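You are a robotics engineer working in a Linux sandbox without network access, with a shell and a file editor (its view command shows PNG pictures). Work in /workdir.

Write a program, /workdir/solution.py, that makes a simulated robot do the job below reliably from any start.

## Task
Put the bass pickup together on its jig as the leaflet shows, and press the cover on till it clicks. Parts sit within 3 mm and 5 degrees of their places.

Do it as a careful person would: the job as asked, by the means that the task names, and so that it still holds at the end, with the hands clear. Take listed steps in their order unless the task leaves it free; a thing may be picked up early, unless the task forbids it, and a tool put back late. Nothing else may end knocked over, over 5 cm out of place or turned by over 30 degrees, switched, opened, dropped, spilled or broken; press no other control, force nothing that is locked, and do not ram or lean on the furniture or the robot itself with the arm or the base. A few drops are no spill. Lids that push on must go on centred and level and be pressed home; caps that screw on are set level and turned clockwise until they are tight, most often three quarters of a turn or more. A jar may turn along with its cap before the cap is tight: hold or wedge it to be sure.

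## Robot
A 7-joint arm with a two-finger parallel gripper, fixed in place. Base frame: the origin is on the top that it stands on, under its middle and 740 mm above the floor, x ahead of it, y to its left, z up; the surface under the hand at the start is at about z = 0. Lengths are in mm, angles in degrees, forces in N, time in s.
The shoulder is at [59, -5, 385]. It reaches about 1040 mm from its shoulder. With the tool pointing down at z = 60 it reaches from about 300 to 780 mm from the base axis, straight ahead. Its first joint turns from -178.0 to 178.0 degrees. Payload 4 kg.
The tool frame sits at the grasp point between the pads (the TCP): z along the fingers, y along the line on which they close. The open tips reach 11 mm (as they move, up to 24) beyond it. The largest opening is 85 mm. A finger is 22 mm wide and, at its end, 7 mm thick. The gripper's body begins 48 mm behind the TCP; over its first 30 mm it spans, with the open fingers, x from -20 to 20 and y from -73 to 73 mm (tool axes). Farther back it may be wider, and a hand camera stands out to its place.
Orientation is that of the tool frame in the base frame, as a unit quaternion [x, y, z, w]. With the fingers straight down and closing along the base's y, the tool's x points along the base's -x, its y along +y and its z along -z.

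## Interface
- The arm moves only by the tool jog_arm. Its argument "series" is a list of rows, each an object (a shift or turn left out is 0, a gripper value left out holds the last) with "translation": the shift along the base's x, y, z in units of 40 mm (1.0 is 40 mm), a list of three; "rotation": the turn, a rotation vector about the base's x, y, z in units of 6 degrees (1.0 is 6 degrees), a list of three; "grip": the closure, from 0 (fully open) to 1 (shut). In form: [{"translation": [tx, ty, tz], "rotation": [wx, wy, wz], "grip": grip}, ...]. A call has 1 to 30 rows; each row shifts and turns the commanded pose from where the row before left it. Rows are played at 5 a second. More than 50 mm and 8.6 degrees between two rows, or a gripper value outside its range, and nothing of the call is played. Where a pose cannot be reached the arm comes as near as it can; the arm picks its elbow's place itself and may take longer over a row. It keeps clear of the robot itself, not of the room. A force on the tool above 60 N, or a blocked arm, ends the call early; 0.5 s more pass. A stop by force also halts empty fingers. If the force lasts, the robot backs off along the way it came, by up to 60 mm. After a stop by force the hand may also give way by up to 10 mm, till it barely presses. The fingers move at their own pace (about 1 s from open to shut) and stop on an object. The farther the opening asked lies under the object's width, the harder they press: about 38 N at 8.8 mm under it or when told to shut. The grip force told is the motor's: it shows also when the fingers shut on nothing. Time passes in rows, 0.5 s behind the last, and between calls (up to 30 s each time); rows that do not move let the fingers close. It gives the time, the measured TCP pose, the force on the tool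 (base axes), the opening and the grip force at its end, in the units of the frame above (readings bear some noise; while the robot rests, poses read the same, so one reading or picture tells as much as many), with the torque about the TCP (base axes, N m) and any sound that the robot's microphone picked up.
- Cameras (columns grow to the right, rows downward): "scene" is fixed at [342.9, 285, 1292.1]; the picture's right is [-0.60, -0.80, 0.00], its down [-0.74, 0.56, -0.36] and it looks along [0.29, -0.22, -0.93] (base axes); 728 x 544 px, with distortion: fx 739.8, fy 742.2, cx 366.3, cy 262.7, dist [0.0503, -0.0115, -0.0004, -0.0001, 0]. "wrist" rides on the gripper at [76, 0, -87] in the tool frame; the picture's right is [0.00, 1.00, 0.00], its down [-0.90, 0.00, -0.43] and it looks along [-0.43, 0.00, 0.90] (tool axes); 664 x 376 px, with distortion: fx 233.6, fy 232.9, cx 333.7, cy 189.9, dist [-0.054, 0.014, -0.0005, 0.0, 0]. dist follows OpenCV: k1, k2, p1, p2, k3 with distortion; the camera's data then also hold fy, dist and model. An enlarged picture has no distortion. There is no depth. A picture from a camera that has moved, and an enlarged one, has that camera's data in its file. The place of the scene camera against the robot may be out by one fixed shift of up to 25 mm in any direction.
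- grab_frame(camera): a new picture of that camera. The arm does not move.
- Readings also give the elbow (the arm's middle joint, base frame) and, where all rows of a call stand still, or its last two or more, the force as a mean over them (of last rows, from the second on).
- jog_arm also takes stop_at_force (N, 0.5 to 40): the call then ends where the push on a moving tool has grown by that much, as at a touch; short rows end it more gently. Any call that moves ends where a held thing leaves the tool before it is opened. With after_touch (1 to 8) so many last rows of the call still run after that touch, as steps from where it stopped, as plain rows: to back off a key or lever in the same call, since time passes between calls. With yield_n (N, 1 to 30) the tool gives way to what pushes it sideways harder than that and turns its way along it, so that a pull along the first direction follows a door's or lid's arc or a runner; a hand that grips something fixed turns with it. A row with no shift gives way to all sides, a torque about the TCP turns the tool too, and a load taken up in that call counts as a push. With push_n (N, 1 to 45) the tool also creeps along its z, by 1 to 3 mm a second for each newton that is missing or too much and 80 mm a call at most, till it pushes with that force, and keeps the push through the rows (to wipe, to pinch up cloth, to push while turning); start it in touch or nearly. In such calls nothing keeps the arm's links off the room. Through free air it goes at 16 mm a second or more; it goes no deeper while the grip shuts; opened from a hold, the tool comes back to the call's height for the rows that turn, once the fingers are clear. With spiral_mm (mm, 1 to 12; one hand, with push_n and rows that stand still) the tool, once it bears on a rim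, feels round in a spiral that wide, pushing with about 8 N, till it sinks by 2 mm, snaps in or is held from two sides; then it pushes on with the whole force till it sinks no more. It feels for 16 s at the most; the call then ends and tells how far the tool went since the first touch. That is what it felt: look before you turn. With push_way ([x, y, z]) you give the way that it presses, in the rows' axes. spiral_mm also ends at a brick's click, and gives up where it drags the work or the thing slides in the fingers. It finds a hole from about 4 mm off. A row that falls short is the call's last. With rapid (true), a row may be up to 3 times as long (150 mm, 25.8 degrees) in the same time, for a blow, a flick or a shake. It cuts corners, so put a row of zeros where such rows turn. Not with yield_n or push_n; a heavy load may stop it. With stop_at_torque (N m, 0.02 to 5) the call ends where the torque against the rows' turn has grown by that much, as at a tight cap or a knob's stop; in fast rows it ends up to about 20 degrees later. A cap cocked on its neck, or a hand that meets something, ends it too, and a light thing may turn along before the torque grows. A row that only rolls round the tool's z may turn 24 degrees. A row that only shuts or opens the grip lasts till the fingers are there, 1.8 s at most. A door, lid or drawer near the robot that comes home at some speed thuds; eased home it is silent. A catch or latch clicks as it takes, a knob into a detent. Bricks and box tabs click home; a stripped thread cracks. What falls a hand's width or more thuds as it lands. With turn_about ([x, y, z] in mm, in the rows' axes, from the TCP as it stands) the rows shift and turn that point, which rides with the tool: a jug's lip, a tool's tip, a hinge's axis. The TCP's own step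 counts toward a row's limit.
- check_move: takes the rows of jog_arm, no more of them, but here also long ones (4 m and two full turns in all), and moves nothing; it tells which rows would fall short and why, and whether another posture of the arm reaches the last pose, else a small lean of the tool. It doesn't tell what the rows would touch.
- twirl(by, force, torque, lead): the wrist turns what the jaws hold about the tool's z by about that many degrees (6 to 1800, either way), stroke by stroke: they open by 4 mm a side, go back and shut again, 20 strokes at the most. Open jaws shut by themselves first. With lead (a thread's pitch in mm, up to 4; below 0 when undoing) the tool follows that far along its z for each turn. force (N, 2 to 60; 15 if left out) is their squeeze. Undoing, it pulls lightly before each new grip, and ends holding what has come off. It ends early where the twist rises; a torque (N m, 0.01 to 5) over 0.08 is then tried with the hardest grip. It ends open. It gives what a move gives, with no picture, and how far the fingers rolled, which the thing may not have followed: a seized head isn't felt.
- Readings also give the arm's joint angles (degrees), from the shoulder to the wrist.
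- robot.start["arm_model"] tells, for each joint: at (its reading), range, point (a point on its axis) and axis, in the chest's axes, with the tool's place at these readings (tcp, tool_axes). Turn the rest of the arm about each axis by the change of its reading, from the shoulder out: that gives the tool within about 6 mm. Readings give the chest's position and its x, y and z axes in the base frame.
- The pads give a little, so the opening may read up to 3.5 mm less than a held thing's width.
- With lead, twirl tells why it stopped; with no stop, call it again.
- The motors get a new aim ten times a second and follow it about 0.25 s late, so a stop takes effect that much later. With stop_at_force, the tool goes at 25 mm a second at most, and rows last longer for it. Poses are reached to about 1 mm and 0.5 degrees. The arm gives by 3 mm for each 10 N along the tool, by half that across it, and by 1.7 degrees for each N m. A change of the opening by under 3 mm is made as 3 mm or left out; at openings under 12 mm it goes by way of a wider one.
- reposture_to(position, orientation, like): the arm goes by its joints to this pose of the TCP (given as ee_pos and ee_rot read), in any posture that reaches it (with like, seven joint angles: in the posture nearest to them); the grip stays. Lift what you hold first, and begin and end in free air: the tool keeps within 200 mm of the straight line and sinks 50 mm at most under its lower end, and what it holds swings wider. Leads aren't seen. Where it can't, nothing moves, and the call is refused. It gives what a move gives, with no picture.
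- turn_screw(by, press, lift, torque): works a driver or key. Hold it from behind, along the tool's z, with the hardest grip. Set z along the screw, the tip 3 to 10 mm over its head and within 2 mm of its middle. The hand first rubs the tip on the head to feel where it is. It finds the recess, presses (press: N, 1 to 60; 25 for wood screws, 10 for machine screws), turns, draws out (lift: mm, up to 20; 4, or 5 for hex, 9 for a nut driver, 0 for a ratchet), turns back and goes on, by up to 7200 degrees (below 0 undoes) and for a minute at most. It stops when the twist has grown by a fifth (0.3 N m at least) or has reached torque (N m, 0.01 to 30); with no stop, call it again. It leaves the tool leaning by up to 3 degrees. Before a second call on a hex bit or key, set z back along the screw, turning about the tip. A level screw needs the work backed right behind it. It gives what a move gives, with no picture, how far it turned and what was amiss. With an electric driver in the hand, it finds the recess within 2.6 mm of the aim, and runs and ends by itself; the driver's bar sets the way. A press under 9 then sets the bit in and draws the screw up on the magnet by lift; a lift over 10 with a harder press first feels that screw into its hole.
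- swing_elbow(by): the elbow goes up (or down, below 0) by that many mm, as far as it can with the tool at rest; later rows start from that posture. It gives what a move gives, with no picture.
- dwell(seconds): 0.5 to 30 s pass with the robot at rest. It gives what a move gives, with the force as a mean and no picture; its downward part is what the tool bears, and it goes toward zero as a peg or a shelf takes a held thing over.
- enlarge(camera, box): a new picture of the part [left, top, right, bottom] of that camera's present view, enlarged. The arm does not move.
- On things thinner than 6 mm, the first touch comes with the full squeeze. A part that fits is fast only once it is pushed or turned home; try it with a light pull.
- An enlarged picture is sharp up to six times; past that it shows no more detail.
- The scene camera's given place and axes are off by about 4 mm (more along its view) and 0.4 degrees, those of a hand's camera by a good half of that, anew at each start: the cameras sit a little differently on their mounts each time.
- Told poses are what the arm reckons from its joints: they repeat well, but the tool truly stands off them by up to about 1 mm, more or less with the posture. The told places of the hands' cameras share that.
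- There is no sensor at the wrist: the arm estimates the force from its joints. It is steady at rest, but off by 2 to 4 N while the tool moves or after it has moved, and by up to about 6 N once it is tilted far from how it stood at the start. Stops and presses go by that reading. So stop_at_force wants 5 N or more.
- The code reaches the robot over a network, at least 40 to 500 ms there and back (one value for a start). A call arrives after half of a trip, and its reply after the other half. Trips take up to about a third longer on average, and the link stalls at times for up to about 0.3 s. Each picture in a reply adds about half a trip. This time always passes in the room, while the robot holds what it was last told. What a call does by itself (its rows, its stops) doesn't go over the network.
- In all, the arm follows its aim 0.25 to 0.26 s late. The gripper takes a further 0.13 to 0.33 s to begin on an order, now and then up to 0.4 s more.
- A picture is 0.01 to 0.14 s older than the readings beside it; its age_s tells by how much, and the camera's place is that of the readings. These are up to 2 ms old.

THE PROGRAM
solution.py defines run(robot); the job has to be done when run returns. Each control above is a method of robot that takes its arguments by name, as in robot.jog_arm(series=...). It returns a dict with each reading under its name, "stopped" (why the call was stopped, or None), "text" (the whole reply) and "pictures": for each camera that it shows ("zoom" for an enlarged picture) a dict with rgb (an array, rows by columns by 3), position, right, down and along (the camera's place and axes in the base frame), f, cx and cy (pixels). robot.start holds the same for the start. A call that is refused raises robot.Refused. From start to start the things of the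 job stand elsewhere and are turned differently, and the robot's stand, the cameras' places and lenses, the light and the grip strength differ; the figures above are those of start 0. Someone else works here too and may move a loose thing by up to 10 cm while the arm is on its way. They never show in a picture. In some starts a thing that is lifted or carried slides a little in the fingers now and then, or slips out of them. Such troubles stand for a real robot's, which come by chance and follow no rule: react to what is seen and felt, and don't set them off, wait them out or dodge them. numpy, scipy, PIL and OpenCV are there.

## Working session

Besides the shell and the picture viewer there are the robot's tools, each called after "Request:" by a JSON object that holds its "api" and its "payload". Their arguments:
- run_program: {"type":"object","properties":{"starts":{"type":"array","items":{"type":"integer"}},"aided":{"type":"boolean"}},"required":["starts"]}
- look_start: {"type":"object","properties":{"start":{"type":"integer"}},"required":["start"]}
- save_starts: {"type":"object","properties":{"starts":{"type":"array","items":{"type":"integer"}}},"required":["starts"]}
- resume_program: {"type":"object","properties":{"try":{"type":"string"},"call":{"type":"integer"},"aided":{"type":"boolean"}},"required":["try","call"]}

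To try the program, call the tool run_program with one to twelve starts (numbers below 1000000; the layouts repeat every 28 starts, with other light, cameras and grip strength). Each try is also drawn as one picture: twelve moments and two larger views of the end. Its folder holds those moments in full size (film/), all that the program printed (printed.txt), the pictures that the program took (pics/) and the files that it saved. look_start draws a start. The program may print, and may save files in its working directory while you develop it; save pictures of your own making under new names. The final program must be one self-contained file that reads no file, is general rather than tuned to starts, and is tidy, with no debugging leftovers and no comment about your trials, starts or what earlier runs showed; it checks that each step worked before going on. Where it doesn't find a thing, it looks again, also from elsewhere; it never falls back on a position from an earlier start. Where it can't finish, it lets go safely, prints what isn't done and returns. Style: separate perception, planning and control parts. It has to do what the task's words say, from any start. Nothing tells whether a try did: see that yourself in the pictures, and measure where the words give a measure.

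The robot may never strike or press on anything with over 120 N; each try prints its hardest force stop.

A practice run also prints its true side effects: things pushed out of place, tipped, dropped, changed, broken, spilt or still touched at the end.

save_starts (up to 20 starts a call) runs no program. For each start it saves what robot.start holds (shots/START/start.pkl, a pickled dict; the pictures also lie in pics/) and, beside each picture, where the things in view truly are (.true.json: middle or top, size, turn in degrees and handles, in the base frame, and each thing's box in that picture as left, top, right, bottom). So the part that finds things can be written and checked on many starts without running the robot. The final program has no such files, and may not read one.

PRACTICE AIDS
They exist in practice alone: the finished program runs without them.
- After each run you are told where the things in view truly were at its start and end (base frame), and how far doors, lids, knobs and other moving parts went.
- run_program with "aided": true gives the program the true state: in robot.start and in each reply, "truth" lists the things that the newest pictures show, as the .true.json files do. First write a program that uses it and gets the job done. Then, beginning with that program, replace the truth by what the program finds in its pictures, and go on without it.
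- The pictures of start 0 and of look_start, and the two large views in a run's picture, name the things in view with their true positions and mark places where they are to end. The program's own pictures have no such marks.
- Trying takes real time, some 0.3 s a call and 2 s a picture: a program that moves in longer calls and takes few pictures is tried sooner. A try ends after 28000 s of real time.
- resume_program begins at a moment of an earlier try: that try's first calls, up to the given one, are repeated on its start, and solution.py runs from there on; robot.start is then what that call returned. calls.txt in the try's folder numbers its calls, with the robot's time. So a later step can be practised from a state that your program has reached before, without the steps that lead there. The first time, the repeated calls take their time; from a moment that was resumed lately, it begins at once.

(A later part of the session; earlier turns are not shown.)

```bash
cd /workdir; cat dev/src/50_planning.py
```

```text
# ======================================================================================
# Planning: room, reach and paths
# ======================================================================================

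SHOULDER = np.array([60.0, 0.0, 385.0])
HAND_LENGTH = 309.5
NEAREST_WRIST, FARTHEST_WRIST = 250.0, 721.0
MOST_TWIST = 140.0
DOWN = np.diag([1.0, -1.0, -1.0])
TABLE = (np.eye(4), box(2000, 2000, (-100, 0)))
CLUTTER = (np.eye(4), box(2000, 2000, (-100, POLE_LENGTH)))   # where a loose thing may stand unseen


def packed(solids):
    """Middles, axes and half sizes of boxes."""
    frames, blocks = (np.array(values) for values in zip(*solids))
    axes = frames[:, :3, :3].transpose(0, 2, 1)
    middles = frames[:, :3, 3] + np.einsum("ni,nij->nj", blocks.mean(1), axes)
    return middles, axes, (blocks[:, 1] - blocks[:, 0]) / 2


def clearance(ours, theirs, enough=40.0):
    """The least room between two sets of boxes, by separating axes; negative if they meet."""
    if not ours or not theirs:
        return enough
    (middle_a, axes_a, half_a), (middle_b, axes_b, half_b) = packed(ours), packed(theirs)
    apart = middle_a[:, None] - middle_b
    outside = np.maximum(np.abs(np.einsum("abj,bij->abi", apart, axes_b)) - half_b, 0)
    a, b = np.nonzero(np.linalg.norm(outside, axis=2)
                      < np.linalg.norm(half_a, axis=1)[:, None] + enough)
    if not len(a):
        return enough
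    crossed = np.cross(axes_a[a][:, :, None], axes_b[b][:, None]).reshape(-1, 9, 3)
    ways = np.concatenate([axes_a[a], axes_b[b], crossed], axis=1)
    usable = np.linalg.norm(ways, axis=2) > 1e-3
    ways = unit(ways)
    room = np.abs(dot(ways, apart[a, b][:, None]))
    for axes, half in ((axes_a[a], half_a[a]), (axes_b[b], half_b[b])):
        room -= dot(np.abs(ways @ axes.transpose(0, 2, 1)), half[:, None])
    return float(min(np.where(usable, room, -np.inf).max(1).min(), enough))


def off_table(solids):
    return [solid for solid in solids if solid is not TABLE]


def swept(load, poses):
    """The boxes of a load, given in the tool frame, at each of the tool's poses."""
    return [(tool @ frame, block) for tool in poses for frame, block in load]


def hand_load(gap):
    return [(np.eye(4), block) for block in hand_blocks(gap)]


def polar(tool):
    """A tool pose as radius, bearing, height, twist against the bearing, roll and pitch."""
    offset, pointing = tool[:3, 3] - SHOULDER, tool[:3, 2]
    swing = unit(np.cross(pointing, -EZ)) * np.degrees(np.arccos(np.clip(-pointing[2], -1, 1)))
    upright = turn(swing) @ tool[:3, :3]
    roll, pitch, _ = turn_vector(upright.T @ tool[:3, :3])
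    return np.array([np.hypot(*offset[:2]), heading(offset), tool[2, 3],
                     wrap(heading(upright[:, 0]) - heading(offset)), roll, pitch])


def from_polar(radius, bearing, height, twist=0.0, roll=0.0, pitch=0.0):
    x, y, _ = SHOULDER + turn((0, 0, bearing))[:, 0] * radius
    return pose((x, y, height), turn((0, 0, bearing + twist)) @ DOWN @ turn((roll, pitch, 0)))


def in_reach(tool):
    wrist = apply(tool, -HAND_LENGTH * EZ) - SHOULDER
    return (np.hypot(*wrist[:2]) > NEAREST_WRIST and np.linalg.norm(wrist) < FARTHEST_WRIST
            and abs(polar(tool)[3]) < MOST_TWIST)


def raised_clear(tool, load, solids, room=20.0):
    """The pose, as much higher as the load needs to be clear of everything."""
    while tool[2, 3] < 420:
        lack = room - clearance(swept(load, [tool]), solids, room)
        if lack <= 0:
            break
        tool = raised(tool, max(lack, 3.0))
    return tool


def route(start, goal, load, solids, room=14.0):
    """Poses that lead round the base to the goal in one arch, no higher than is needed."""
    ends = np.array([polar(start), polar(goal)])
    change = np.abs(ends[1] - ends[0])
    steps = int(max(distance(start, goal) / 14, (change[1] + change[3:].max()) / 3.5)) + 1
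    stations = np.linspace(*ends, steps + 1)
    needs = np.array([raised_clear(from_polar(*station), load, solids + [CLUTTER], room)[2, 3]
                      for station in stations])
    lifts = np.pad(needs - stations[:, 2], 1)
    lifts = np.max([lifts[:-2], lifts[1:-1], lifts[2:]], axis=0)
    stations[:, 2] += np.minimum(np.maximum.accumulate(lifts), np.maximum.accumulate(lifts[::-1])[::-1])
    poses = [from_polar(*station) for station in stations]
    return poses[:1] + poses + poses[-1:] + [goal]


def viewpoint(point, height):
    """A pose of the tool from which the hand's camera looks down on a point."""
    radius, bearing = polar(pose(point))[:2]
    radius = np.clip(radius + 15, 275, 770)
    return from_polar(radius, bearing, height, pitch=max(radius - 640, 0) / 7)


def side_views(tool, load, solids, reach=55.0):
    """Poses to the left and right of the tool's, from which its camera sees depth."""
    poses = []
    for side in (-1, 1):
        for shift, rise in itertools.product((reach, 0.6 * reach), (5, 20, 35)):
            aside = raised(tool @ pose(side * shift * EY), rise)
            if in_reach(aside) and clearance(swept(load, [aside]), solids) > 14:
                poses.append(aside)
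                break
    return poses


# ======================================================================================
# Planning: grasps
# ======================================================================================

PITCHES = (0, 5, -5, 10, -10, 15, -15, 20, -20, 26, -26)
ACROSS, ENDWISE = (0, 180), (90, 270)
APPROACH, DRAG = 38.0, 28.0


@dataclass(frozen=True)
class Grip:
    """A way to hold a kind of part. Heights count from the part's underside."""

    width: float              # between the pads
    openings: tuple           # to come down with, the best first; the last is also for letting go
    tip_heights: tuple        # of the fingertips on the part, the best first
    offsets: tuple            # from the part's middle along the tool's x, the best first
    turns: tuple = ACROSS     # of the hand against the part
    pitches: tuple = PITCHES  # of the hand, about the line on which the pads close
    rolls: tuple = (0,)
    righting: float = 0.0     # the change of pitch that sets a fallen part upright
    sink: float = 0.0         # how much farther the fingertips go, to feel for the ground
    seats: bool = False       # whether it suits the assembly, or only takes the part to a free spot


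SLIGHT, ASKEW = (0, 3, -3, 6, -6), (0, 8, -8, 17, -17)
ALL_ROUND = tuple(range(0, 360, 15))

GRIPS = {
    PLATE: (Grip(KEEPER_WIDTH, (17.4,), (1.7,), (0, -9, 9, -18, 18), seats=True),
            Grip(38.0, (56, 46), (0.8, 2.0), (0, -14, 14, -26, 26), rolls=ASKEW)),
    BAR: (Grip(BAR_WIDTH, (22, 16), (2.8,), (-4, -10, 2), seats=True),
          Grip(BAR_WIDTH, (22, 16), (1.7, 4.6), (0, -14, 14, -26, 26), rolls=ASKEW, sink=1.2),
          Grip(56.0, (70, 62), (2.0, 4.6), (0, -5, 5, -9, 9), ENDWISE)),
    COIL: (Grip(COIL_WIDTH, (52, 44, 39), (1.0, 7.0), (0, -12, 12, -24, 24), rolls=SLIGHT, seats=True),
           Grip(COIL_WIDTH, (46, 39), (3.0, 8.0), (0, -20, 20, -36, 36), rolls=ASKEW)),
    POLE: (Grip(2 * POLE_RADIUS, (26, 16), (14.0, 18.5), (0, -4, 4), ALL_ROUND, seats=True),
           Grip(2 * POLE_RADIUS, (16,), (18.5, 22.3), (0, -7, 7), ALL_ROUND[::2])),
    COVER: (Grip(COVER_WIDTH, (62, 55, 50), (8.0, 15.0), (0, -10, 10, -22, 22), rolls=SLIGHT, seats=True),
            Grip(COVER_WIDTH, (56, 50), (10.0, 17.0), (0, -22, 22, -40, 40), rolls=ASKEW)),
    BAR_ON_EDGE: (Grip(56.0, (70, 62), (3.2, 4.5), (3,), ENDWISE, (-15, -10, -20), righting=64),
                  Grip(BAR_HEIGHT, (22, 15), (1.5, 5.5), (0, -14, 14, -26, 26), rolls=ASKEW),
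                  Grip(56.0, (70, 62), (2.0, 5.5), (0, -5, 5, -9, 9), ENDWISE)),
    LYING_POLE: (Grip(2 * POLE_RADIUS, (24, 15), (0.7,), (0,), ACROSS, (-30, -34, -27), righting=90, sink=1.8),
                 Grip(2 * POLE_RADIUS, (24, 15), (0.8, 2.3), (0, -9, 9, -16, 16), sink=1.2),
                 Grip(POLE_LENGTH, (40, 32), (0.8, 3.5), (0, -5, 5, -9, 9), ENDWISE)),
}


@dataclass
class Grasp:
    """A way to take a part."""

    part: Thing
    grip: Grip
    hold: np.ndarray      # the tool in the part's frame
    cost: float
    opening: float = 0.0
    end: float = None     # the part's turn against its seat; None if it goes to a free spot first
    pull: object = None   # the way to drag the part, if the shut fingertips only rest on it

    def tool(self, height=0.0):
        return self.part.pose @ raised(self.hold, height)

    def held(self, tool):
        """The part in the tool's frame, once the pads have centred it and lined it up."""
        part = Thing(self.part.shape, inverse(tool) @ self.part.pose)
        across = part.pose[:3, :3] @ unit(self.hold[:3, 1] * (1, 1, 0))
        twist = unit(np.cross(across, EY)) * np.degrees(np.arccos(np.clip(across[1], -1, 1)))
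        return Thing(part.shape, pose(part.middle * (1, 0, 1), turn(twist)) @ shifted(part.pose, -part.middle))


def twist_cost(tool):
    return (abs(polar(tool)[3]) / 90) ** 3


def holds(part, grip):
    """The grasps of one grip that are in reach; no corner of a pad on the part is too low."""
    for yaw, height, offset, pitch, roll in itertools.product(
            grip.turns, grip.tip_heights, grip.offsets, grip.pitches, grip.rolls):
        overhang = min(PAD_HALF_WIDTH - PAD_CORNER, part.shape.size[int(grip.turns == ENDWISE)] / 2)
        tip = height + np.abs(np.sin(np.radians([pitch, roll]))) @ (overhang, grip.width / 2)
        hold = (spin((0, 0, yaw)) @ pose((offset, 0, tip), DOWN @ turn((roll, pitch, 0)))
                @ pose(-tip_reach(grip.width) * EZ))
        tool = part.pose @ hold
        if in_reach(tool) and in_reach(raised(tool, 2 * APPROACH)):
            cost = abs(offset - grip.offsets[0]) / 12 + abs(pitch - grip.pitches[0]) / 6 + (pitch < 0) * 0.3
            cost += abs(roll) ** 0.7 + twist_cost(tool) + 2.0 * grip.tip_heights.index(height)
            yield Grasp(part, grip, hold, cost)


def with_room(grasp, solids):
    """Gives the grasp the best opening that has room to go in and to shut; tells whether there is one."""
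    way_in, options = [grasp.tool(height) for height in (0, 12, 25, APPROACH)], []
    room_above = clearance(swept(hand_load(FULL_OPENING), way_in[-1:]), solids, 12.0)
    for rank, opening in enumerate(grasp.grip.openings):
        shutting = [solid for gap in np.linspace(grasp.grip.width, opening, 4)[:-1] for solid in hand_load(gap)]
        hand = swept(hand_load(opening), way_in) + swept(shutting, way_in[:1])
        room = min(clearance(hand, off_table(solids), 5.0), room_above)
        if room > 0.4 and clearance(hand, [TABLE], 1.0) > -0.3:
            tightness = 0.6 * (5.0 - room) + 3.0 * max(1.6 - room, 0) + 0.2 * (12.0 - room_above)
            options.append((0.7 * rank + tightness, opening))
    if options:
        grasp.cost, grasp.opening = grasp.cost + min(options)[0], min(options)[1]
    return bool(options)


def best_grasps(options, usable, count=6):
    chosen = []
    for grasp in sorted(options, key=lambda grasp: grasp.cost):
        if len(chosen) >= count and grasp.cost > chosen[count - 1].cost:
            break
        if usable(grasp):
            chosen = sorted(chosen + [grasp], key=lambda grasp: grasp.cost)
    return chosen[:count]


def seating_grasps(part, seat, solids):
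    """The ways to take a part straight to its seat, the best first."""
    def usable(grasp):
        held, ends = grasp.held(grasp.tool()), []
        body = [solid for solid in hand_load(grasp.grip.width) if solid[1][1, 2] < -20]
        for end in np.array(ACROSS) - 15 * round(yaw_of(grasp.hold) / 15):
            placed = seat @ spin((0, 0, end)) @ inverse(held.pose)
            room = clearance(swept(body, [placed]), solids, 12.0) if in_reach(placed) else 0.0
            if room > 0.5:
                ends.append((twist_cost(placed) + 0.2 * (12.0 - room), end))
        if ends:
            grasp.cost, grasp.end = grasp.cost + min(ends)[0], min(ends)[1]
        return bool(ends) and with_room(grasp, solids)

    return best_grasps((grasp for grip in GRIPS[part.shape] if grip.seats for grasp in holds(part, grip)), usable)


def can_take_up(part, solids):
    """Whether the part's first grip is in reach and has room."""
    return any(with_room(grasp, solids) for grasp in holds(part, GRIPS[part.shape][0]))


def parking_pose(held, grip, spots, solids):
    """The tool's pose that sets a held part upright on the first of the spots that suits."""
    upright = held.pose[:3, :3].T @ turn((0, grip.righting, 0))
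    upright = turn((0, 0, -heading(upright[:, 1]) - 90)) @ upright
    load = hand_load(grip.openings[0]) + held.solids
    for spot, twist in itertools.product(spots, (0, -45, 45, -90, 90)):
        tool = pose(spot, turn((0, 0, polar(pose(spot))[1] + twist)) @ upright)
        tool = shifted(tool, spot - apply(tool, held.middle))
        lowest = [apply(tool, points)[:, 2].min() for points in (held.bounds(), pad_corners(grip.width))]
        tool = raised(tool, -min(lowest))
        if (in_reach(tool) and in_reach(raised(tool, 2 * APPROACH))
                and clearance(swept(load, [tool]), off_table(solids), 12.0) >= 12.0
                and clearance(swept(load, [tool]), [TABLE], 1.0) > -1.0
                and (grip.righting or can_take_up(Thing(held.shape, tool @ held.pose), solids))):
            return tool
    return None


def parking_grasps(part, spots, solids):
    """The ways to move a part to a free spot, and to set it upright there if it has fallen."""
    def usable(grasp):
        return with_room(grasp, solids) and parking_pose(
            grasp.held(grasp.tool()), grasp.grip, spots, solids) is not None

    for grip in GRIPS[part.shape]:
        if not grip.seats:
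            yield from best_grasps(holds(part, grip), usable, 3)


def dragging_grasps(part, solids, allowed):
    """The ways to drag a part out of a tight place with the shut fingertips on its top."""
    def room(pull):
        return clearance([(shifted(frame, pull), block) for frame, block in part.solids], off_table(solids))

    def usable(grasp):
        ends = [shifted(grasp.tool(), share * grasp.pull) for share in (0.3, 0.6, 1.0)]
        return with_room(grasp, solids) and clearance(swept(hand_load(0), ends), solids, 2.0) > 0.8

    least = min(room(0 * EX), 0.0) - 0.5
    pulls = [pull for pull in circle(0, DRAG, 24)[0] if allowed(part.middle + 2 * pull)
             and all(room(share * pull) > least for share in (0.1, 0.3, 0.6, 1.0))]
    touch = Grip(0.0, (0.0,), (part.shape.size[2],), (0, -4, 4, -8, 8), ALL_ROUND[::2], (0, 12, -12, 24, -24))
    for pull in sorted(pulls, key=room, reverse=True)[:4]:
        yield from best_grasps((replace(grasp, pull=pull) for grasp in holds(part, touch)), usable, 1)
```

```bash
cd /workdir; cat dev/src/80_job.py; cat dev/src/60_control.py
```

```text
# ======================================================================================
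# The job: the steps of the leaflet
# ======================================================================================

@dataclass(frozen=True)
class Step:
    """A part and its seat on something that is already built. Heights count from the seat."""

    title: str
    shape: Shape
    base: Shape
    place: tuple
    entry: float      # where the part first meets what guides it
    ledge: float      # what the fingertips come down on
    play: float       # sideways, within which the part is aimed
    slack: float = 2.5   # sideways, within which it has to be seen in the end


COIL_TOP = BAR_HEIGHT + COIL_HEIGHT
STEPS = [
    Step("base plate on the jig", PLATE, JIG, (0, 0, JIG_TOP), PIN_TOP, 0.0, 0.8),
    *[Step(f"ferrite bar {number}", BAR, PLATE, (0, y, PLATE_THICKNESS), 4.0, 4.0, 0.5, slack=1.7)
      for number, y in enumerate((-POCKET_OFFSET, POCKET_OFFSET), 1)],
    Step("coil on its posts", COIL, PLATE, (0, 0, PLATE_THICKNESS + BAR_HEIGHT), 7.0, 0.0, 0.5),
    *[Step(f"pole piece {number}", POLE, COIL, (x, 0, -BAR_HEIGHT), COIL_TOP, COIL_TOP, 0.4)
      for number, x in enumerate(POLE_PLACES, 1)],
    Step("cover pressed on", COVER, COIL, (0, 0, -BAR_HEIGHT), POLE_LENGTH, 0.0, 0.5),
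]
ATTEMPTS = 12
OVERSHOOT = 2.0                          # by which a move goes on past the touch that it seeks
OFF_KEEPER, OFF_STOP = 1.8, 3.2          # a bar's distances from them as it comes down
AIMS = ((0, 0), (0.7, 0), (-0.7, 0), (0, 0.7), (0, -0.7))


class Job:
    def __init__(self, robot):
        self.arm = Arm(robot)
        self.eyes = Eyes(robot, self.arm)
        self.bench = Bench(self.arm, self.eyes)
        self.to_do = list(STEPS)
        self.grasp = None    # how the hand holds a part
        self.held = None     # that part, with its pose in the tool frame
        self.misses = 0      # grasps that failed in this step

    def base(self, step):
        return next(thing for thing in self.bench.built if thing.shape is step.base)

    def seat(self, step):
        return self.base(step).pose @ pose(step.place)

    def assemble(self):
        self.bench.explore()
        while self.to_do:
            self.install(self.to_do[0])

    def install(self, step):
        """Brings a part to its seat, and takes it up again wherever it ends until it sits there."""
        self.misses, self.arm.heard_click = 0, False
        for _ in range(ATTEMPTS):
            try:
                self.take_stock(step, *self.attempt(step))
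            except Trouble as trouble:
                print(f"{step.title}: {trouble}")
                self.let_go()
            if step not in self.to_do:
                return
        raise Trouble(f"{step.title} failed again and again")

    def attempt(self, step):
        """Moves a part once; tells where the hand had it last, and whether it was felt to go home."""
        part, felt_home = None, False
        try:
            grasp = self.find_grasp(step)
            part = grasp.part
            self.bench.loose.remove(part)
            if grasp.pull is not None:
                self.drag(grasp)
            else:
                self.take(grasp)
                felt_home = grasp.end is not None and self.set_in(step)
                if not felt_home:
                    self.park()
        except Trouble as trouble:
            print(f"{step.title}: {trouble}")
            self.put_by()
        return self.let_go() or part, felt_home

    def take_stock(self, step, part, felt_home):
        """Looks what has come of an attempt: the part is in its seat, or has to be found again."""
        if part is None:
            self.bench.survey()
        else:
            if distance(part.pose, self.seat(step)) < 50:
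                self.check(step, felt_home)
            if self.bench.missing(step.shape):
                self.bench.search(part.middle)
            if felt_home and step in self.to_do and self.bench.missing(step.shape):
                self.tick_off(step, self.seat(step))
        self.keep_lucky_falls(step.shape)

    def keep_lucky_falls(self, shape):
        """A part that has fallen into an open seat stays there if it sits well."""
        for step in [step for step in self.to_do if step.shape is shape and shape in (BAR, POLE)]:
            for part in list(self.bench.loose):
                if part.shape is shape and distance(levelled(part.pose, 0), levelled(self.seat(step), 0)) < 1.5:
                    self.bench.loose.remove(part)
                    if not self.check(step, False) and self.bench.missing(shape):
                        self.bench.loose.append(part)

    def tick_off(self, step, frame):
        self.bench.built.append(Thing(step.shape, levelled(frame, self.seat(step)[2, 3])))
        self.to_do.remove(step)

    def choose(self, step):
        """The best grasp that the arm can reach: straight to the seat, else by a free spot, else a drag."""
        bench = self.bench
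        parts = [part for part in bench.loose if part.kind is step.shape]
        parts = [part for part in parts if bench.on_work(part)] or parts
        direct = sorted((grasp for part in parts
                         for grasp in seating_grasps(part, self.seat(step), bench.solids(part))),
                        key=lambda grasp: grasp.cost)
        detours = (grasp for part in parts
                   for grasp in parking_grasps(part, bench.free_spots(part.middle), bench.solids(part)))
        drags = (grasp for part in parts for grasp in dragging_grasps(part, bench.solids(part), bench.in_area))
        reachable = filter(self.can_reach, itertools.chain(direct[:6], detours, drags))
        options = list(itertools.islice(reachable, 2 * self.misses + 1))
        if not options:
            raise Trouble(f"there is no way to take a {step.shape.name}")
        return options[-1]

    def can_reach(self, grasp):
        way = route(self.arm.aim, grasp.tool(APPROACH), hand_load(FULL_OPENING), self.bench.solids())
        return self.arm.can_reach(way[1:-3:max(len(way) // 8, 1)] + way[-2:] + [grasp.tool()])

    def find_grasp(self, step):
        """Goes to a part and measures it there; plans anew if it is not where it was seen."""
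        for leeway in (1.0, 1.0, 1.5, 2.0, 3.0, 3.0):
            self.arm.raise_elbow()
            grasp = self.choose(step)
            part = grasp.part
            seen = self.bench.look_again(part, grasp.tool(APPROACH))
            if seen is None:
                self.bench.loose.remove(part)
                self.bench.ghosts.append(part)
                self.bench.search(part.middle)
                continue
            same = (seen.shape is part.shape and distance(seen.pose, part.pose) < 4 * leeway
                    and angle_between(seen.pose, part.pose) < 6 * leeway)
            part.shape, part.pose = seen.shape, seen.pose
            if same and with_room(grasp, self.bench.solids(part)):
                return grasp
        raise Trouble(f"no {step.shape.name} stays where it is seen")

    def take(self, grasp):
        arm, part, grip, up = self.arm, grasp.part, grasp.grip, grasp.part.pose[:3, 2]
        self.misses += 1
        arm.open_to(grasp.opening)
        arm.home_in(grasp.tool(part.shape.size[2] - min(grip.tip_heights) + 5), up, 0.7)
        if arm.feel(grasp.tool(-grip.sink), up) > 2.0 + grip.sink:
            raise Trouble("the fingers met something on their way down")
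        arm.shut()
        if not grip.width - 1.5 < arm.gap < grip.width + (1.5 if grasp.end is not None else 4):
            arm.open_to(grasp.opening)
            raise Trouble(f"the fingers did not close well on the {part.shape.name}")
        self.grasp, self.held = grasp, grasp.held(arm.tool)
        arm.rise(10)
        self.misses -= 1

    def drag(self, grasp):
        up = grasp.part.pose[:3, 2]
        self.arm.shut()
        self.arm.home_in(grasp.tool(5), up, 1.0)
        self.arm.feel(grasp.tool(-4), up)
        self.arm.wipe(grasp.pull, 2.5)
        self.misses = 0

    def look_at_hold(self, step, bumped):
        """Measures the part in the hand and the work under it in the same pictures."""
        part = Thing(step.shape, self.arm.tool @ self.held.pose)
        both = np.vstack([part.bounds(8), Thing(step.shape, self.seat(step)).bounds(8)])
        near = both[apply(inverse(self.arm.tool), both)[:, 0] > 0]
        near = np.vstack([near + 14 * self.arm.tool[:3, 0], near - 18 * self.arm.tool[:3, 0]])
        views = [self.eyes.close(np.vstack([both, self.base(step).bounds()])), self.eyes.close(near)]
        tool = views[0].tool
        tips = apply(inverse(self.held.pose), pad_corners(self.grasp.grip.width))[:, 2].min()
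        part = fit_in_hand(Thing(step.shape, tool @ self.held.pose), tool, views,
                           step.shape.size[2] - tips, bumped)
        self.held = Thing(part.shape, inverse(tool) @ part.pose, part.match)
        self.bench.measure_work(views, self.base(step), part.solids)

    def tool_over(self, step, height):
        """The tool's pose that holds the part at a height over its seat."""
        return self.seat(step) @ flat_pose(0, 0, height, self.grasp.end) @ inverse(self.held.pose)

    def set_in(self, step):
        """Lowers the held part into its seat; tells whether it went all the way down."""
        arm = self.arm
        for x, y in AIMS:
            self.bench.go(self.tool_over(step, step.entry + 10), self.held.solids)
            self.look_at_hold(step, bumped=(x, y) != AIMS[0])
            tool = shifted(self.tool_over(step, step.entry + 2.5), self.seat(step)[:3, :3] @ (x, y, 0))
            if {BAR: self.put_bar, COVER: self.put_cover}.get(step.shape, self.put_part)(step, tool):
                return True
            arm.rise(self.tool_over(step, step.entry + 10)[2, 3] - arm.tool[2, 3])
        return False

    def lower(self, step):
        """Goes down till the part or the fingertips touch; gives how far that is from the end."""
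        tips = apply(inverse(self.held.pose), pad_corners(self.grasp.grip.width))[:, 2].min()
        return self.arm.feel(self.tool_over(step, max(step.ledge - tips, 0.0) - OVERSHOOT), EZ) - OVERSHOOT

    def put_part(self, step, tool):
        self.arm.home_in(tool, EZ, step.play)
        return self.lower(step) < 4.0

    def put_bar(self, step, tool):
        """Sets a bar on the pocket's outer rim and wipes it inward till it drops in along the
        keeper; then dips its front end to the floor and slides it up to the stop there."""
        arm, seat = self.arm, self.seat(step)
        outward = np.sign(step.place[1]) * seat[:3, 1]
        forward = np.sign(tool[:3, 0] @ seat[:3, 0]) * seat[:3, 0]
        arm.home_in(shifted(tool, (OFF_KEEPER - 0.6) * outward - (OFF_STOP - 0.6) * forward), EZ, step.play)
        if self.lower(step) > 4.5:
            return False
        arm.wipe(-(OFF_KEEPER + 1.5 * OVERSHOOT) * outward, 2.5)
        if self.lower(step) > 2.2:
            return False
        tips = apply(arm.tool, tip_reach(BAR_WIDTH) * EZ)
        arm.move([pose(tips, turn(4.5 * np.cross(EZ, forward))) @ shifted(arm.tool, -tips)])
        arm.wipe((OFF_STOP + OVERSHOOT) * forward, 0.8)
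        return True

    def put_cover(self, step, tool):
        if not self.put_part(step, tool):
            return False
        for force in (30, 42):
            if not self.arm.heard_click:
                self.arm.press(force, 3)
        return self.arm.heard_click

    def park(self):
        """Sets the held part down on a free spot, so that it can be taken afresh."""
        spots = self.bench.free_spots(self.arm.tool[:3, 3])
        tool = parking_pose(self.held, self.grasp.grip, spots, self.bench.solids())
        if tool is None:
            raise Trouble("there is no free spot to set the part down")
        self.bench.go(raised(tool, 22), self.held.solids)
        self.arm.home_in(raised(tool, 8), EZ, 1.5)
        self.arm.feel(raised(tool, -5.0), EZ)

    def put_by(self):
        """After a trouble: sets down what the fingers still hold, if that can be done."""
        if self.held and self.arm.holding:
            with contextlib.suppress(Trouble):
                self.arm.rise(15)
                self.park()

    def let_go(self):
        """Opens the hand and takes it up; gives the part where the hand had it last."""
        part = self.held and Thing(self.held.shape, self.arm.tool @ self.held.pose)
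        if part:
            self.arm.open_to(self.grasp.grip.openings[-1])
        self.held = self.grasp = None
        self.arm.lift_clear(APPROACH)
        self.arm.open_to(FULL_OPENING)
        return part

    def inspect(self, step):
        """Measures the work and what lies at the step's seat."""
        bench, part = self.bench, Thing(step.shape, self.seat(step))
        station = self.arm.aim
        if distance(station, part.pose) > 110 or not self.eyes.faces(part.middle):
            station = viewpoint(part.middle, part.pose[2, 3] + 85)
        station = raised_clear(station, hand_load(FULL_OPENING), bench.solids() + part.solids, 14.0)
        views = bench.look_round(np.vstack([part.bounds(14), self.base(step).bounds()]), station)
        bench.measure_work(views, self.base(step), part.solids)
        seat, hiders = self.seat(step), bench.screens() if step.shape is not COVER else []
        if step.shape is POLE:
            guesses = [Thing(POLE, raised(seat, height)) for height in (0, 4, 9)]
            return best_fit(guesses, views, (0.5, 0.5, 4, 0.1, 0.1, 0.1), 3.0, 0.65, hiders=hiders)
        part = fit(Thing(step.shape, seat), views, (2, 2, 2, 2, 2, 2), 4.0, seat[:3, :3], hiders)
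        guesses = [Thing(step.shape, seat @ pose(shift * EX)) for shift in (0, -0.8, 0.8)]
        level = best_fit(guesses, views, (2, 2, 0.3, 0.01, 0.01, 2), 1.6, 0.9, seat[:3, :3], hiders)
        return level if level.match > part.match - (0.15 if step.shape is BAR else 0.08) else part

    def check(self, step, felt_home):
        """Looks whether the part sits in its place. If it lies askew there, it counts as loose."""
        least_match, most_height = (0.45, 2.3) if felt_home else (0.7, 1.2)
        for _ in range(2):
            part, seat = self.inspect(step), self.seat(step)
            off = np.abs(part.bounds() - Thing(step.shape, seat).bounds()).max(0)
            in_line = part.match > least_match and np.hypot(*off[:2]) < (step.slack if felt_home else 1.2)
            if step.shape is not POLE or not in_line or off[2] < 1.5:
                break
            self.push_down(part, seat)
        seated = in_line and off[2] < most_height and (step.shape is not COVER or self.arm.heard_click)
        if seated:
            self.tick_off(step, part.pose)
        elif part.match > 0.8:
            self.bench.loose.append(part)
        return seated

    def push_down(self, pole, seat):
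        """Pushes a pole piece that stands high in its hole home with the shut fingertips."""
        ends = [seat @ pose(POLE_LENGTH * EZ, turn((0, 0, end)) @ DOWN) @ pose(-tip_reach(0) * EZ)
                for end in ACROSS]
        tool = min(ends, key=lambda end: angle_between(end, self.arm.aim))
        self.arm.shut()
        self.bench.go(raised(tool, pole.pose[2, 3] - seat[2, 3] + 20))
        self.arm.home_in(raised(tool, pole.pose[2, 3] - seat[2, 3] + 4), EZ, 1.0)
        self.arm.feel(raised(tool, -1.5), EZ)
        self.let_go()

    def withdraw(self):
        """Leaves the hand empty and well clear of the work."""
        self.put_by()
        with contextlib.suppress(Trouble):
            self.let_go()
            self.arm.rise(max(200 - self.arm.tool[2, 3], 0))


def run(robot):
    job = Job(robot)
    try:
        job.assemble()
    except (Trouble, robot.Refused) as trouble:
        print(f"Stopped: {trouble}. Not done: {', '.join(step.title for step in job.to_do)}.")
    job.withdraw()


# ======================================================================================
# Control
# ======================================================================================

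class Trouble(Exception):
    """A step did not go as planned."""


class OutOfReach(Trouble):
    """The arm came as near to a pose as it could."""


class Arm:
    """Moves the tool through poses. It keeps its own account of the commanded pose, since the
    motors reach that only to about a millimetre."""

    def __init__(self, robot):
        self.robot = robot
        self.closure = 0.0
        self.holding = self.heard_click = False
        self._note(robot.start)
        self.aim = self.tool

    def _note(self, reply):
        self.reply = reply
        self.tool = pose(reply["ee_pos"], Rotation.from_quat(reply["ee_rot"]).as_matrix())
        self.gap = float(reply["finger_gap"])
        sounds = " ".join(line for line in reply["text"].splitlines() if line.startswith("heard"))
        self.heard_click |= "snap" in sounds or "click" in sounds

    def _anchor(self, reply):
        self._note(reply)
        self.aim = self.tool

    def _rows(self, poses, step, swing=8.0):
        rows, last = [], self.aim
        for frame in poses:
            shift = frame[:3, 3] - last[:3, 3]
            vector = turn_vector(frame[:3, :3] @ last[:3, :3].T)
            count = int(max(np.linalg.norm(shift) / step, np.linalg.norm(vector) / swing)) + 1
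            rows += [{"translation": (shift / count / 40).tolist(),
                      "rotation": (vector / count / 6).tolist(), "grip": self.closure}] * count
            last = frame
        return rows

    def can_reach(self, poses):
        rows = self._rows(poses, 1000.0, 90.0)
        return "every row is in reach" in self.robot.check_move(series=rows[:30])["text"]

    def _play(self, poses, step, **options):
        """Plays the way through the poses; tells whether it ran to its end."""
        rows = self._rows(poses + poses[-1:], step)
        for first in range(0, len(rows), 30):
            self._note(self.robot.jog_arm(series=rows[first:first + 30], **options))
            if self.reply["stopped"] or "out of reach" in self.reply["text"]:
                self.aim = self.tool
                if "left the tool" in self.reply["text"]:
                    self.holding = False
                    raise Trouble("the part slipped out of the fingers")
                return False
        self.aim = poses[-1]
        if distance(self.aim, self.tool) > 2.5 or angle_between(self.aim, self.tool) > 1.5:
            self.aim = self.tool
        return True

    def move(self, poses, step=36.0, **options):
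        if not self._play(list(poses), step, **options):
            if "out of reach" in self.reply["text"] and not self.reply["stopped"]:
                raise OutOfReach("a pose was out of reach")
            raise Trouble(f"the arm was stopped on its way ({self.reply['stopped']})")

    def home_in(self, goal, up, play):
        """Comes down to a pose in stages, and takes out the error that each stage shows.

        The motors pass over very small changes, so each correction rides on a longer move.
        """
        lag = np.zeros(3)
        for gains in ((1.0, 0.5), (0.4, 0.4), (0.3, 0.3)):
            self.move([shifted(goal, 7.0 * up - lag) @ spin((0, 0, 1.6))], stop_at_force=15.0)
            for height, gain in zip((3.5, 0.0), gains):
                self.move([shifted(goal, height * up - lag)], stop_at_force=15.0)
                error = self.tool[:3, 3] - goal[:3, 3] - height * up
                lag += gain * error
            if np.linalg.norm(np.cross(error, up)) < play:
                return

    def feel(self, goal, up):
        """Goes slowly down to the goal's level, or till a touch; gives what is left."""
        def left():
            return float((self.tool[:3, 3] - goal[:3, 3]) @ up)

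        self._play([shifted(self.aim, -left() * up)], 3.0, stop_at_force=8.0)
        return left()

    def wipe(self, shift, depth):
        """Slides over what the tool rests on, aiming a little under it, and then lets up."""
        start = pose(self.tool[:3, 3], self.aim[:3, :3])
        self.move([raised(start, -depth), shifted(start, shift - depth * EZ)], step=1.5)
        self.aim = pose(self.tool[:3, 3], self.aim[:3, :3])

    def press(self, force, seconds):
        """Pushes straight down with a set force."""
        rows = [{"grip": self.closure}] * int(5 * seconds)
        self._anchor(self.robot.jog_arm(series=rows, push_n=force, push_way=[0, 0, -1]))

    def rise(self, height):
        self.move([raised(self.aim, height)], step=12.0)

    def lift_clear(self, height):
        """Rises with empty hands, and goes on if something that clung to them stops that."""
        goal = raised(self.aim, height)
        try:
            self.move([goal], step=12.0)
        except Trouble:
            self._play([goal], 12.0)

    def open_to(self, gap):
        self.closure = float(np.clip(1 - gap / FULL_OPENING, 0, 1))
        for _ in range(2):
            self._note(self.robot.jog_arm(series=[{"grip": self.closure}]))
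        self.holding = self.gap > gap + 3

    def shut(self):
        self.open_to(0.0)

    def unwind(self):
        """Takes the plain posture, elbow up and wrist untwisted, at about the same place in free air."""
        _, bearing, height = polar(self.aim)[:3]
        for radius, share in itertools.product((450, 410), (1.0, 0.8, 0.6)):
            goal = from_polar(radius, share * bearing, height)
            with contextlib.suppress(self.robot.Refused):
                self._anchor(self.robot.reposture_to(
                    position=goal[:3, 3].tolist(), like=[float(share * bearing), 15, 0, 95, 0, 70, 0],
                    orientation=Rotation.from_matrix(goal[:3, :3]).as_quat().tolist()))
                return

    def raise_elbow(self):
        if abs(self.reply["joint angles"][2]) > 35:
            self._anchor(self.robot.swing_elbow(by=300))
```

```bash
cd /workdir; cat dev/src/70_bench.py; cat dev/src/00_head.py dev/src/10_geometry.py
```

```text
# ======================================================================================
# The job: what lies where
# ======================================================================================

PARTS = {PLATE: 1, COIL: 1, COVER: 1, BAR: 2, POLE: 4}
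HIGH = 390.0
IN_PLAY = (0.3, 0.3, 0.005, 0.001, 0.001, 0.3)


class Bench:
    """Keeps track of the things on the table, and takes the hand among them."""

    def __init__(self, arm, eyes):
        self.arm, self.eyes = arm, eyes
        self.built = []      # the jig and what has been put on it, in order
        self.fixtures = []   # the leaflet and the holders
        self.loose = []      # parts still to be fetched
        self.ghosts = []     # what seemed to be a part and was none at a closer look
        self.outline = None  # of the mat
        self.mat = []        # places where the bare mat was seen
        self.soundings = 0   # how often the height of the work has been measured

    @property
    def jig(self):
        return self.built[0]

    @property
    def things(self):
        return self.built + self.fixtures + self.loose

    def on_work(self, part):
        x, y, z = apply(inverse(self.jig.pose), part.middle)
        return abs(x) < 75 and abs(y) < 32 and z > JIG_TOP

    def in_area(self, point):
        """Whether a point lies in the part of the table that is laid out for the job."""
        radius, bearing = polar(pose(point))[:2]
        behind_leaflet = apply(inverse(levelled(self.fixtures[0].pose)), point)[1]
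        return (180 < radius < 860 and abs(wrap(bearing - polar(self.jig.pose)[1])) < 60
                and behind_leaflet < 150 and depth_inside(self.outline, point) > 4)

    def solids(self, without=None):
        return solids_of(thing for thing in self.things if thing is not without) + [TABLE]

    def go(self, goal, carried=()):
        load = hand_load(self.arm.gap) + list(carried)
        self.arm.raise_elbow()
        way = route(self.arm.aim, goal, load, self.solids(), 9.0 if carried else 14.0)
        self.arm.move(way, 15.0 if carried else 36.0)

    def go_over(self, goal):
        """Goes to a place to look from, or as near to it as the arm reaches."""
        with contextlib.suppress(OutOfReach):
            self.go(raised_clear(goal, hand_load(self.arm.gap), self.solids()))

    def explore(self):
        self.arm.rise(max(HIGH - self.arm.aim[2, 3], 0))
        bearing = 0.6 * polar(self.arm.aim)[1]
        self.arm.unwind()
        self.go_over(from_polar(480, bearing, HIGH, pitch=10))
        self.eyes.calibrate()
        self._find_jig(bearing)
        self._find_leaflet()
        self.survey()
        self._measure_jig()

    def _find_jig(self, bearing):
        for swing, (radius, pitch) in itertools.product((0, -35, 35, -70, 70), ((480, 10), (520, 26))):
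            self.go_over(from_polar(radius, bearing + swing, HIGH, pitch=pitch))
            view = self.eyes.wide()
            self.built = find_things(TopView([view], view.eye, 560, cell=3.0), [view], JIG, 1)
            if self.built:
                return
        raise Trouble("the jig was not found")

    def _find_leaflet(self):
        radius, bearing = polar(self.jig.pose)[:2]
        views = []
        for shift, swing, pitch in ((-120, 0, 10), (0, 0, 26), (-60, 15, 20), (-60, -15, 20), (-240, 0, 5)):
            self.go_over(from_polar(np.clip(radius + shift, 330, 620), bearing + swing, HIGH, pitch=pitch))
            views.append(self.eyes.wide())
            if len(views) > 1:
                self.fixtures = find_leaflet(TopView(views, self.jig.middle, 450, cell=3.0), views)
            if self.fixtures:
                return
        raise Trouble("the leaflet was not found, so the arm can't keep clear of it")

    def _measure_jig(self):
        for height in (110, 140, 90):
            station = raised_clear(viewpoint(self.jig.middle, height), hand_load(FULL_OPENING), self.solids())
            views = self.look_round(self.jig.bounds(12), station)
            seen = settle(self.jig, views, solids_of(self.things[1:]))
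            self.built = [Thing(JIG, levelled(seen.pose), seen.match)]
            if seen.match > 0.7:
                self.measure_work(views, self.jig, [])
                return
        raise Trouble("the jig does not look as it should")

    def missing(self, shape):
        return PARTS[shape] - sum(thing.kind is shape for thing in self.things)

    def free_spots(self, near):
        """Other places on the mat with much room round them, the roomiest and nearest first."""
        solids = solids_of(self.things)
        spots = [spot for spot in self.mat if np.hypot(*(spot - near)[:2]) > 30]
        rooms = [clearance([(pose(spot), box(1, 1, (0, 30)))], solids, 80.0) for spot in spots]
        costs = [np.linalg.norm(spot - near) / 10 - room for spot, room in zip(spots, rooms)]
        return [spots[index] for index in np.argsort(costs)[:40] if rooms[index] > 30]

    def survey(self):
        """Looks over the whole work area, and again from its sides while a part is missing."""
        bearing = polar(self.jig.pose)[1]
        centre, views = from_polar(540, bearing, 0)[:3, 3], []
        self.ghosts = []
        for swing in (0, -22, 22):
            stations = [viewpoint(from_polar(radius, bearing + swing, 0)[:3, 3], 230)
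                        for radius in (260, 410, 560, 710)]
            if distance(self.arm.aim, stations[0]) > distance(self.arm.aim, stations[-1]):
                stations.reverse()
            for station in stations:
                self.go_over(station)
                views.append(self.eyes.wide())
            if swing == 0:
                self.loose = []
                self.fixtures = [thing for thing in self.fixtures
                                 if thing.shape is LEAFLET or settle(thing, views).match > FAIR_MATCH]
            self._map_mat(TopView(views, centre, 520, cell=2.5), bearing)
            if len(self.built) == 1 and not self.soundings:
                self.built = [settle(self.jig, views)]
            self._find_parts(views, centre, 440, FAIR_MATCH if swing > 0 else GOOD_MATCH)
            if not any(self.missing(shape) for shape in PARTS):
                return
        faint = [thing for thing in self.ghosts if thing.match and not overlaps(thing, self.things)]
        self.loose += sorted(faint, key=lambda thing: -thing.match)[:self.missing(POLE)]

    def _map_mat(self, top, bearing):
        self.outline = mat_outline(top)
        if self.outline is None:
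            raise Trouble("the mat was not found")
        spots = [from_polar(radius, bearing + aside, 0)[:3, 3]
                 for radius in range(320, 700, 20) for aside in range(-48, 49, 3)]
        self.mat = [spot for spot in open_mat(top, self.outline, spots) if self.in_area(spot)]

    def search(self, place):
        """Looks for what is missing round a place, and then on the whole table."""
        radius, bearing = polar(pose(place))[:2]
        around = place * (1, 1, 0) + corners(box(60, 60, (0, 40)))
        views = []
        for side in (-1, 1, 0):
            aside = from_polar(radius, bearing + np.degrees(side * 80 / radius), 0)
            self.go_over(viewpoint(aside[:3, 3], 160))
            views += [self.eyes.wide(), self.eyes.close(around)]
        self._find_parts(views, place, 190, after_fall=True)
        if any(self.missing(shape) for shape in PARTS):
            self.survey()

    def _find_parts(self, views, centre, half_size, least_match=GOOD_MATCH, after_fall=False):
        top, work = TopView(views, centre, half_size), TopView(views, self.jig.middle, 130)
        for shape in (REST, BLOCK):
            if not any(thing.shape is shape for thing in self.fixtures):
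                self.fixtures += find_things(top, views, shape, 1, self.things, least_match=FAIR_MATCH)
        tops = {round(thing.bounds()[:, 2].max()) for thing in self.built if thing.shape is not POLE}
        for shape in (PLATE, COIL, COVER, BAR):
            ghosts = [ghost for ghost in self.ghosts if ghost.kind is shape]
            for area, levels in ((top, (RAIL_TOP, 0) if shape is BAR else (0, REST_TOP)), (work, tops)):
                if self.missing(shape):
                    found = find_things(area, views, shape, self.missing(shape), self.things + ghosts,
                                        levels, least_match)
                    self.loose += [part for part in found if self.in_area(part.middle)]
        if self.missing(POLE):
            self._find_poles(views, after_fall)

    def _find_poles(self, views, after_fall):
        """Looks closely at one glint after the other until no pole piece is missing.

        Other steel may pass for a fallen one, so that counts at once only where one is expected.
        """
        def new(top, apart):
            return all(np.linalg.norm(top - thing.top) > apart
                       for thing in self.things + self.ghosts if thing.kind is POLE)

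        hints = (glint for glint in glints(views, self.things) if self.in_area(glint) and new(glint, 13))
        for glint in itertools.islice(hints, 12):
            if not self.eyes.faces(glint):
                self.go_over(viewpoint(glint, 170))
            view = self.eyes.close(glint + corners(box(22, 22, (-POLE_LENGTH, 4))))
            pole = find_pole(glint, [view], solids_of(self.things))
            if pole and new(pole.top, 8) and (pole.shape is POLE or after_fall and pole.match > CLEAR_STREAK):
                self.loose.append(pole)
            else:
                self.ghosts.append(pole or Thing(POLE, pose(glint - POLE_LENGTH * EZ)))
            if not self.missing(POLE):
                return

    def screens(self, without=None):
        """What hides edges: the other things, and the pockets, whose rims mislead."""
        pockets = [(thing.pose, box(36, 19, (0, KEEPER_TOP + 0.5)))
                   for thing in self.built if thing.shape is PLATE]
        return solids_of(thing for thing in self.things if thing is not without) + pockets

    def look_round(self, points, tool):
        """Close views of the points from both sides of a pose, and last from the pose itself."""
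        sides = side_views(tool, hand_load(self.arm.gap), self.solids())
        views = []
        for station in sorted(sides, key=lambda side: distance(side, self.arm.aim)) + [tool]:
            self.go(station)
            views.append(self.eyes.close(points))
        return views

    def look_again(self, part, tool):
        """Measures a loose part from close by; gives None if it is no longer there."""
        views, others = self.look_round(part.bounds(10), tool), self.screens(without=part)
        if part.kind is POLE:
            seen = find_pole(part.top, views, others)
            if seen is None or seen.shape is LYING_POLE:
                return seen and turned_like(seen, part)
        else:
            guesses = [part, Thing(part.shape, levelled(part.pose))] + other_way_up(part)
            seen = best_fit(guesses, views, LYING_ANYHOW, 4.0, 0.85, hiders=others)
            if seen.match < 0.7:
                leaning = leaning_fit(seen, views, 4.0, others)
                seen = leaning if leaning.match > seen.match + 0.1 else seen
            seen = plainest(seen, views, others)
        latest = fit(seen, views[-1:], IN_PLAY, 1.0, hiders=others)
        return seen if min(seen.match, latest.match + 0.1) > GOOD_MATCH else None

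    def measure_work(self, views, base, hiders):
        """Moves the jig and all that is on it to where close views show them, and then the
        part `base` by the little play that it has."""
        if distance(views[0].pose, views[-1].pose) > 20:
            motion, match = fit_motion(self.built, views, (2, 2, 1.5, 0.001, 0.001, 0.5), 3.0, hiders=hiders)
            if match > 0.4:
                self.soundings += 1
                for thing in self.built:
                    thing.pose = raised(thing.pose, motion[2, 3] / self.soundings)
        motion, match = fit_motion(self.built, views, (2, 2, 0.005, 0.001, 0.001, 0.5), 3.0, hiders=hiders)
        if match < 0.4:
            return
        for thing in self.built:
            thing.pose = motion @ thing.pose
        if base is not self.jig:
            others = solids_of(thing for thing in self.built if thing is not base)
            motion, match = fit_motion([base], views, IN_PLAY, 1.0, hiders=hiders + others)
            if match > GOOD_MATCH:
                for thing in self.built[self.built.index(base):]:
                    thing.pose = motion @ thing.pose
"""Puts a bass pickup together on its jig: plate, two bars, coil, four pole pieces, cover.

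The file has these parts: geometry, models of the parts and the hand, perception (finds and
measures things in pictures), planning (grasps and paths), control (moves the arm) and the job.
"""

import contextlib
import itertools
from dataclasses import dataclass, replace

import cv2
import numpy as np
from scipy.spatial.transform import Rotation


# ======================================================================================
# Geometry: poses are 4 x 4 matrices, lengths are mm, angles are degrees
# ======================================================================================

EX, EY, EZ = np.eye(3)


def turn(vector):
    """Rotation matrix of a rotation vector."""
    return cv2.Rodrigues(np.radians(np.asarray(vector, float)))[0]


def turn_vector(matrix):
    return Rotation.from_matrix(matrix).as_rotvec(degrees=True)


def pose(position=(0, 0, 0), rotation=None):
    result = np.eye(4)
    result[:3, 3] = position
    if rotation is not None:
        result[:3, :3] = rotation
    return result


def flat_pose(x, y, z=0.0, yaw=0.0):
    return pose((x, y, z), turn((0, 0, yaw)))


def spin(vector):
    return pose(rotation=turn(vector))


def shifted(frame, offset):
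    """The pose moved along the base axes."""
    return pose(offset) @ frame


def raised(frame, height):
    return shifted(frame, height * EZ)


def inverse(frame):
    return pose(-frame[:3, :3].T @ frame[:3, 3], frame[:3, :3].T)


def apply(frame, points):
    return np.asarray(points, float) @ frame[:3, :3].T + frame[:3, 3]


def unit(vectors):
    return vectors / np.maximum(np.linalg.norm(vectors, axis=-1, keepdims=True), 1e-9)


def dot(a, b):
    return np.einsum("...i,...i->...", a, b)


def wrap(angle, period=360.0):
    return (angle + period / 2) % period - period / 2


def heading(vector):
    return float(np.degrees(np.arctan2(vector[1], vector[0])))


def yaw_of(frame):
    return heading(frame[:3, 0])


def tilt_of(frame):
    return float(np.degrees(np.arccos(np.clip(frame[2, 2], -1, 1))))


def distance(a, b):
    return float(np.linalg.norm(a[:3, 3] - b[:3, 3]))


def angle_between(a, b):
    return float(np.linalg.norm(turn_vector(a[:3, :3] @ b[:3, :3].T)))


def levelled(frame, z=None):
    x, y, height = frame[:3, 3]
    return flat_pose(x, y, height if z is None else z, yaw_of(frame))


def box(x, y, z):
    """A box from its three spans; a single number stands for a span around zero."""
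    return np.array([(-s, s) if np.isscalar(s) else sorted(s) for s in (x, y, z)], float).T


def corners(block):
    return np.array(list(itertools.product(*block.T)))
```

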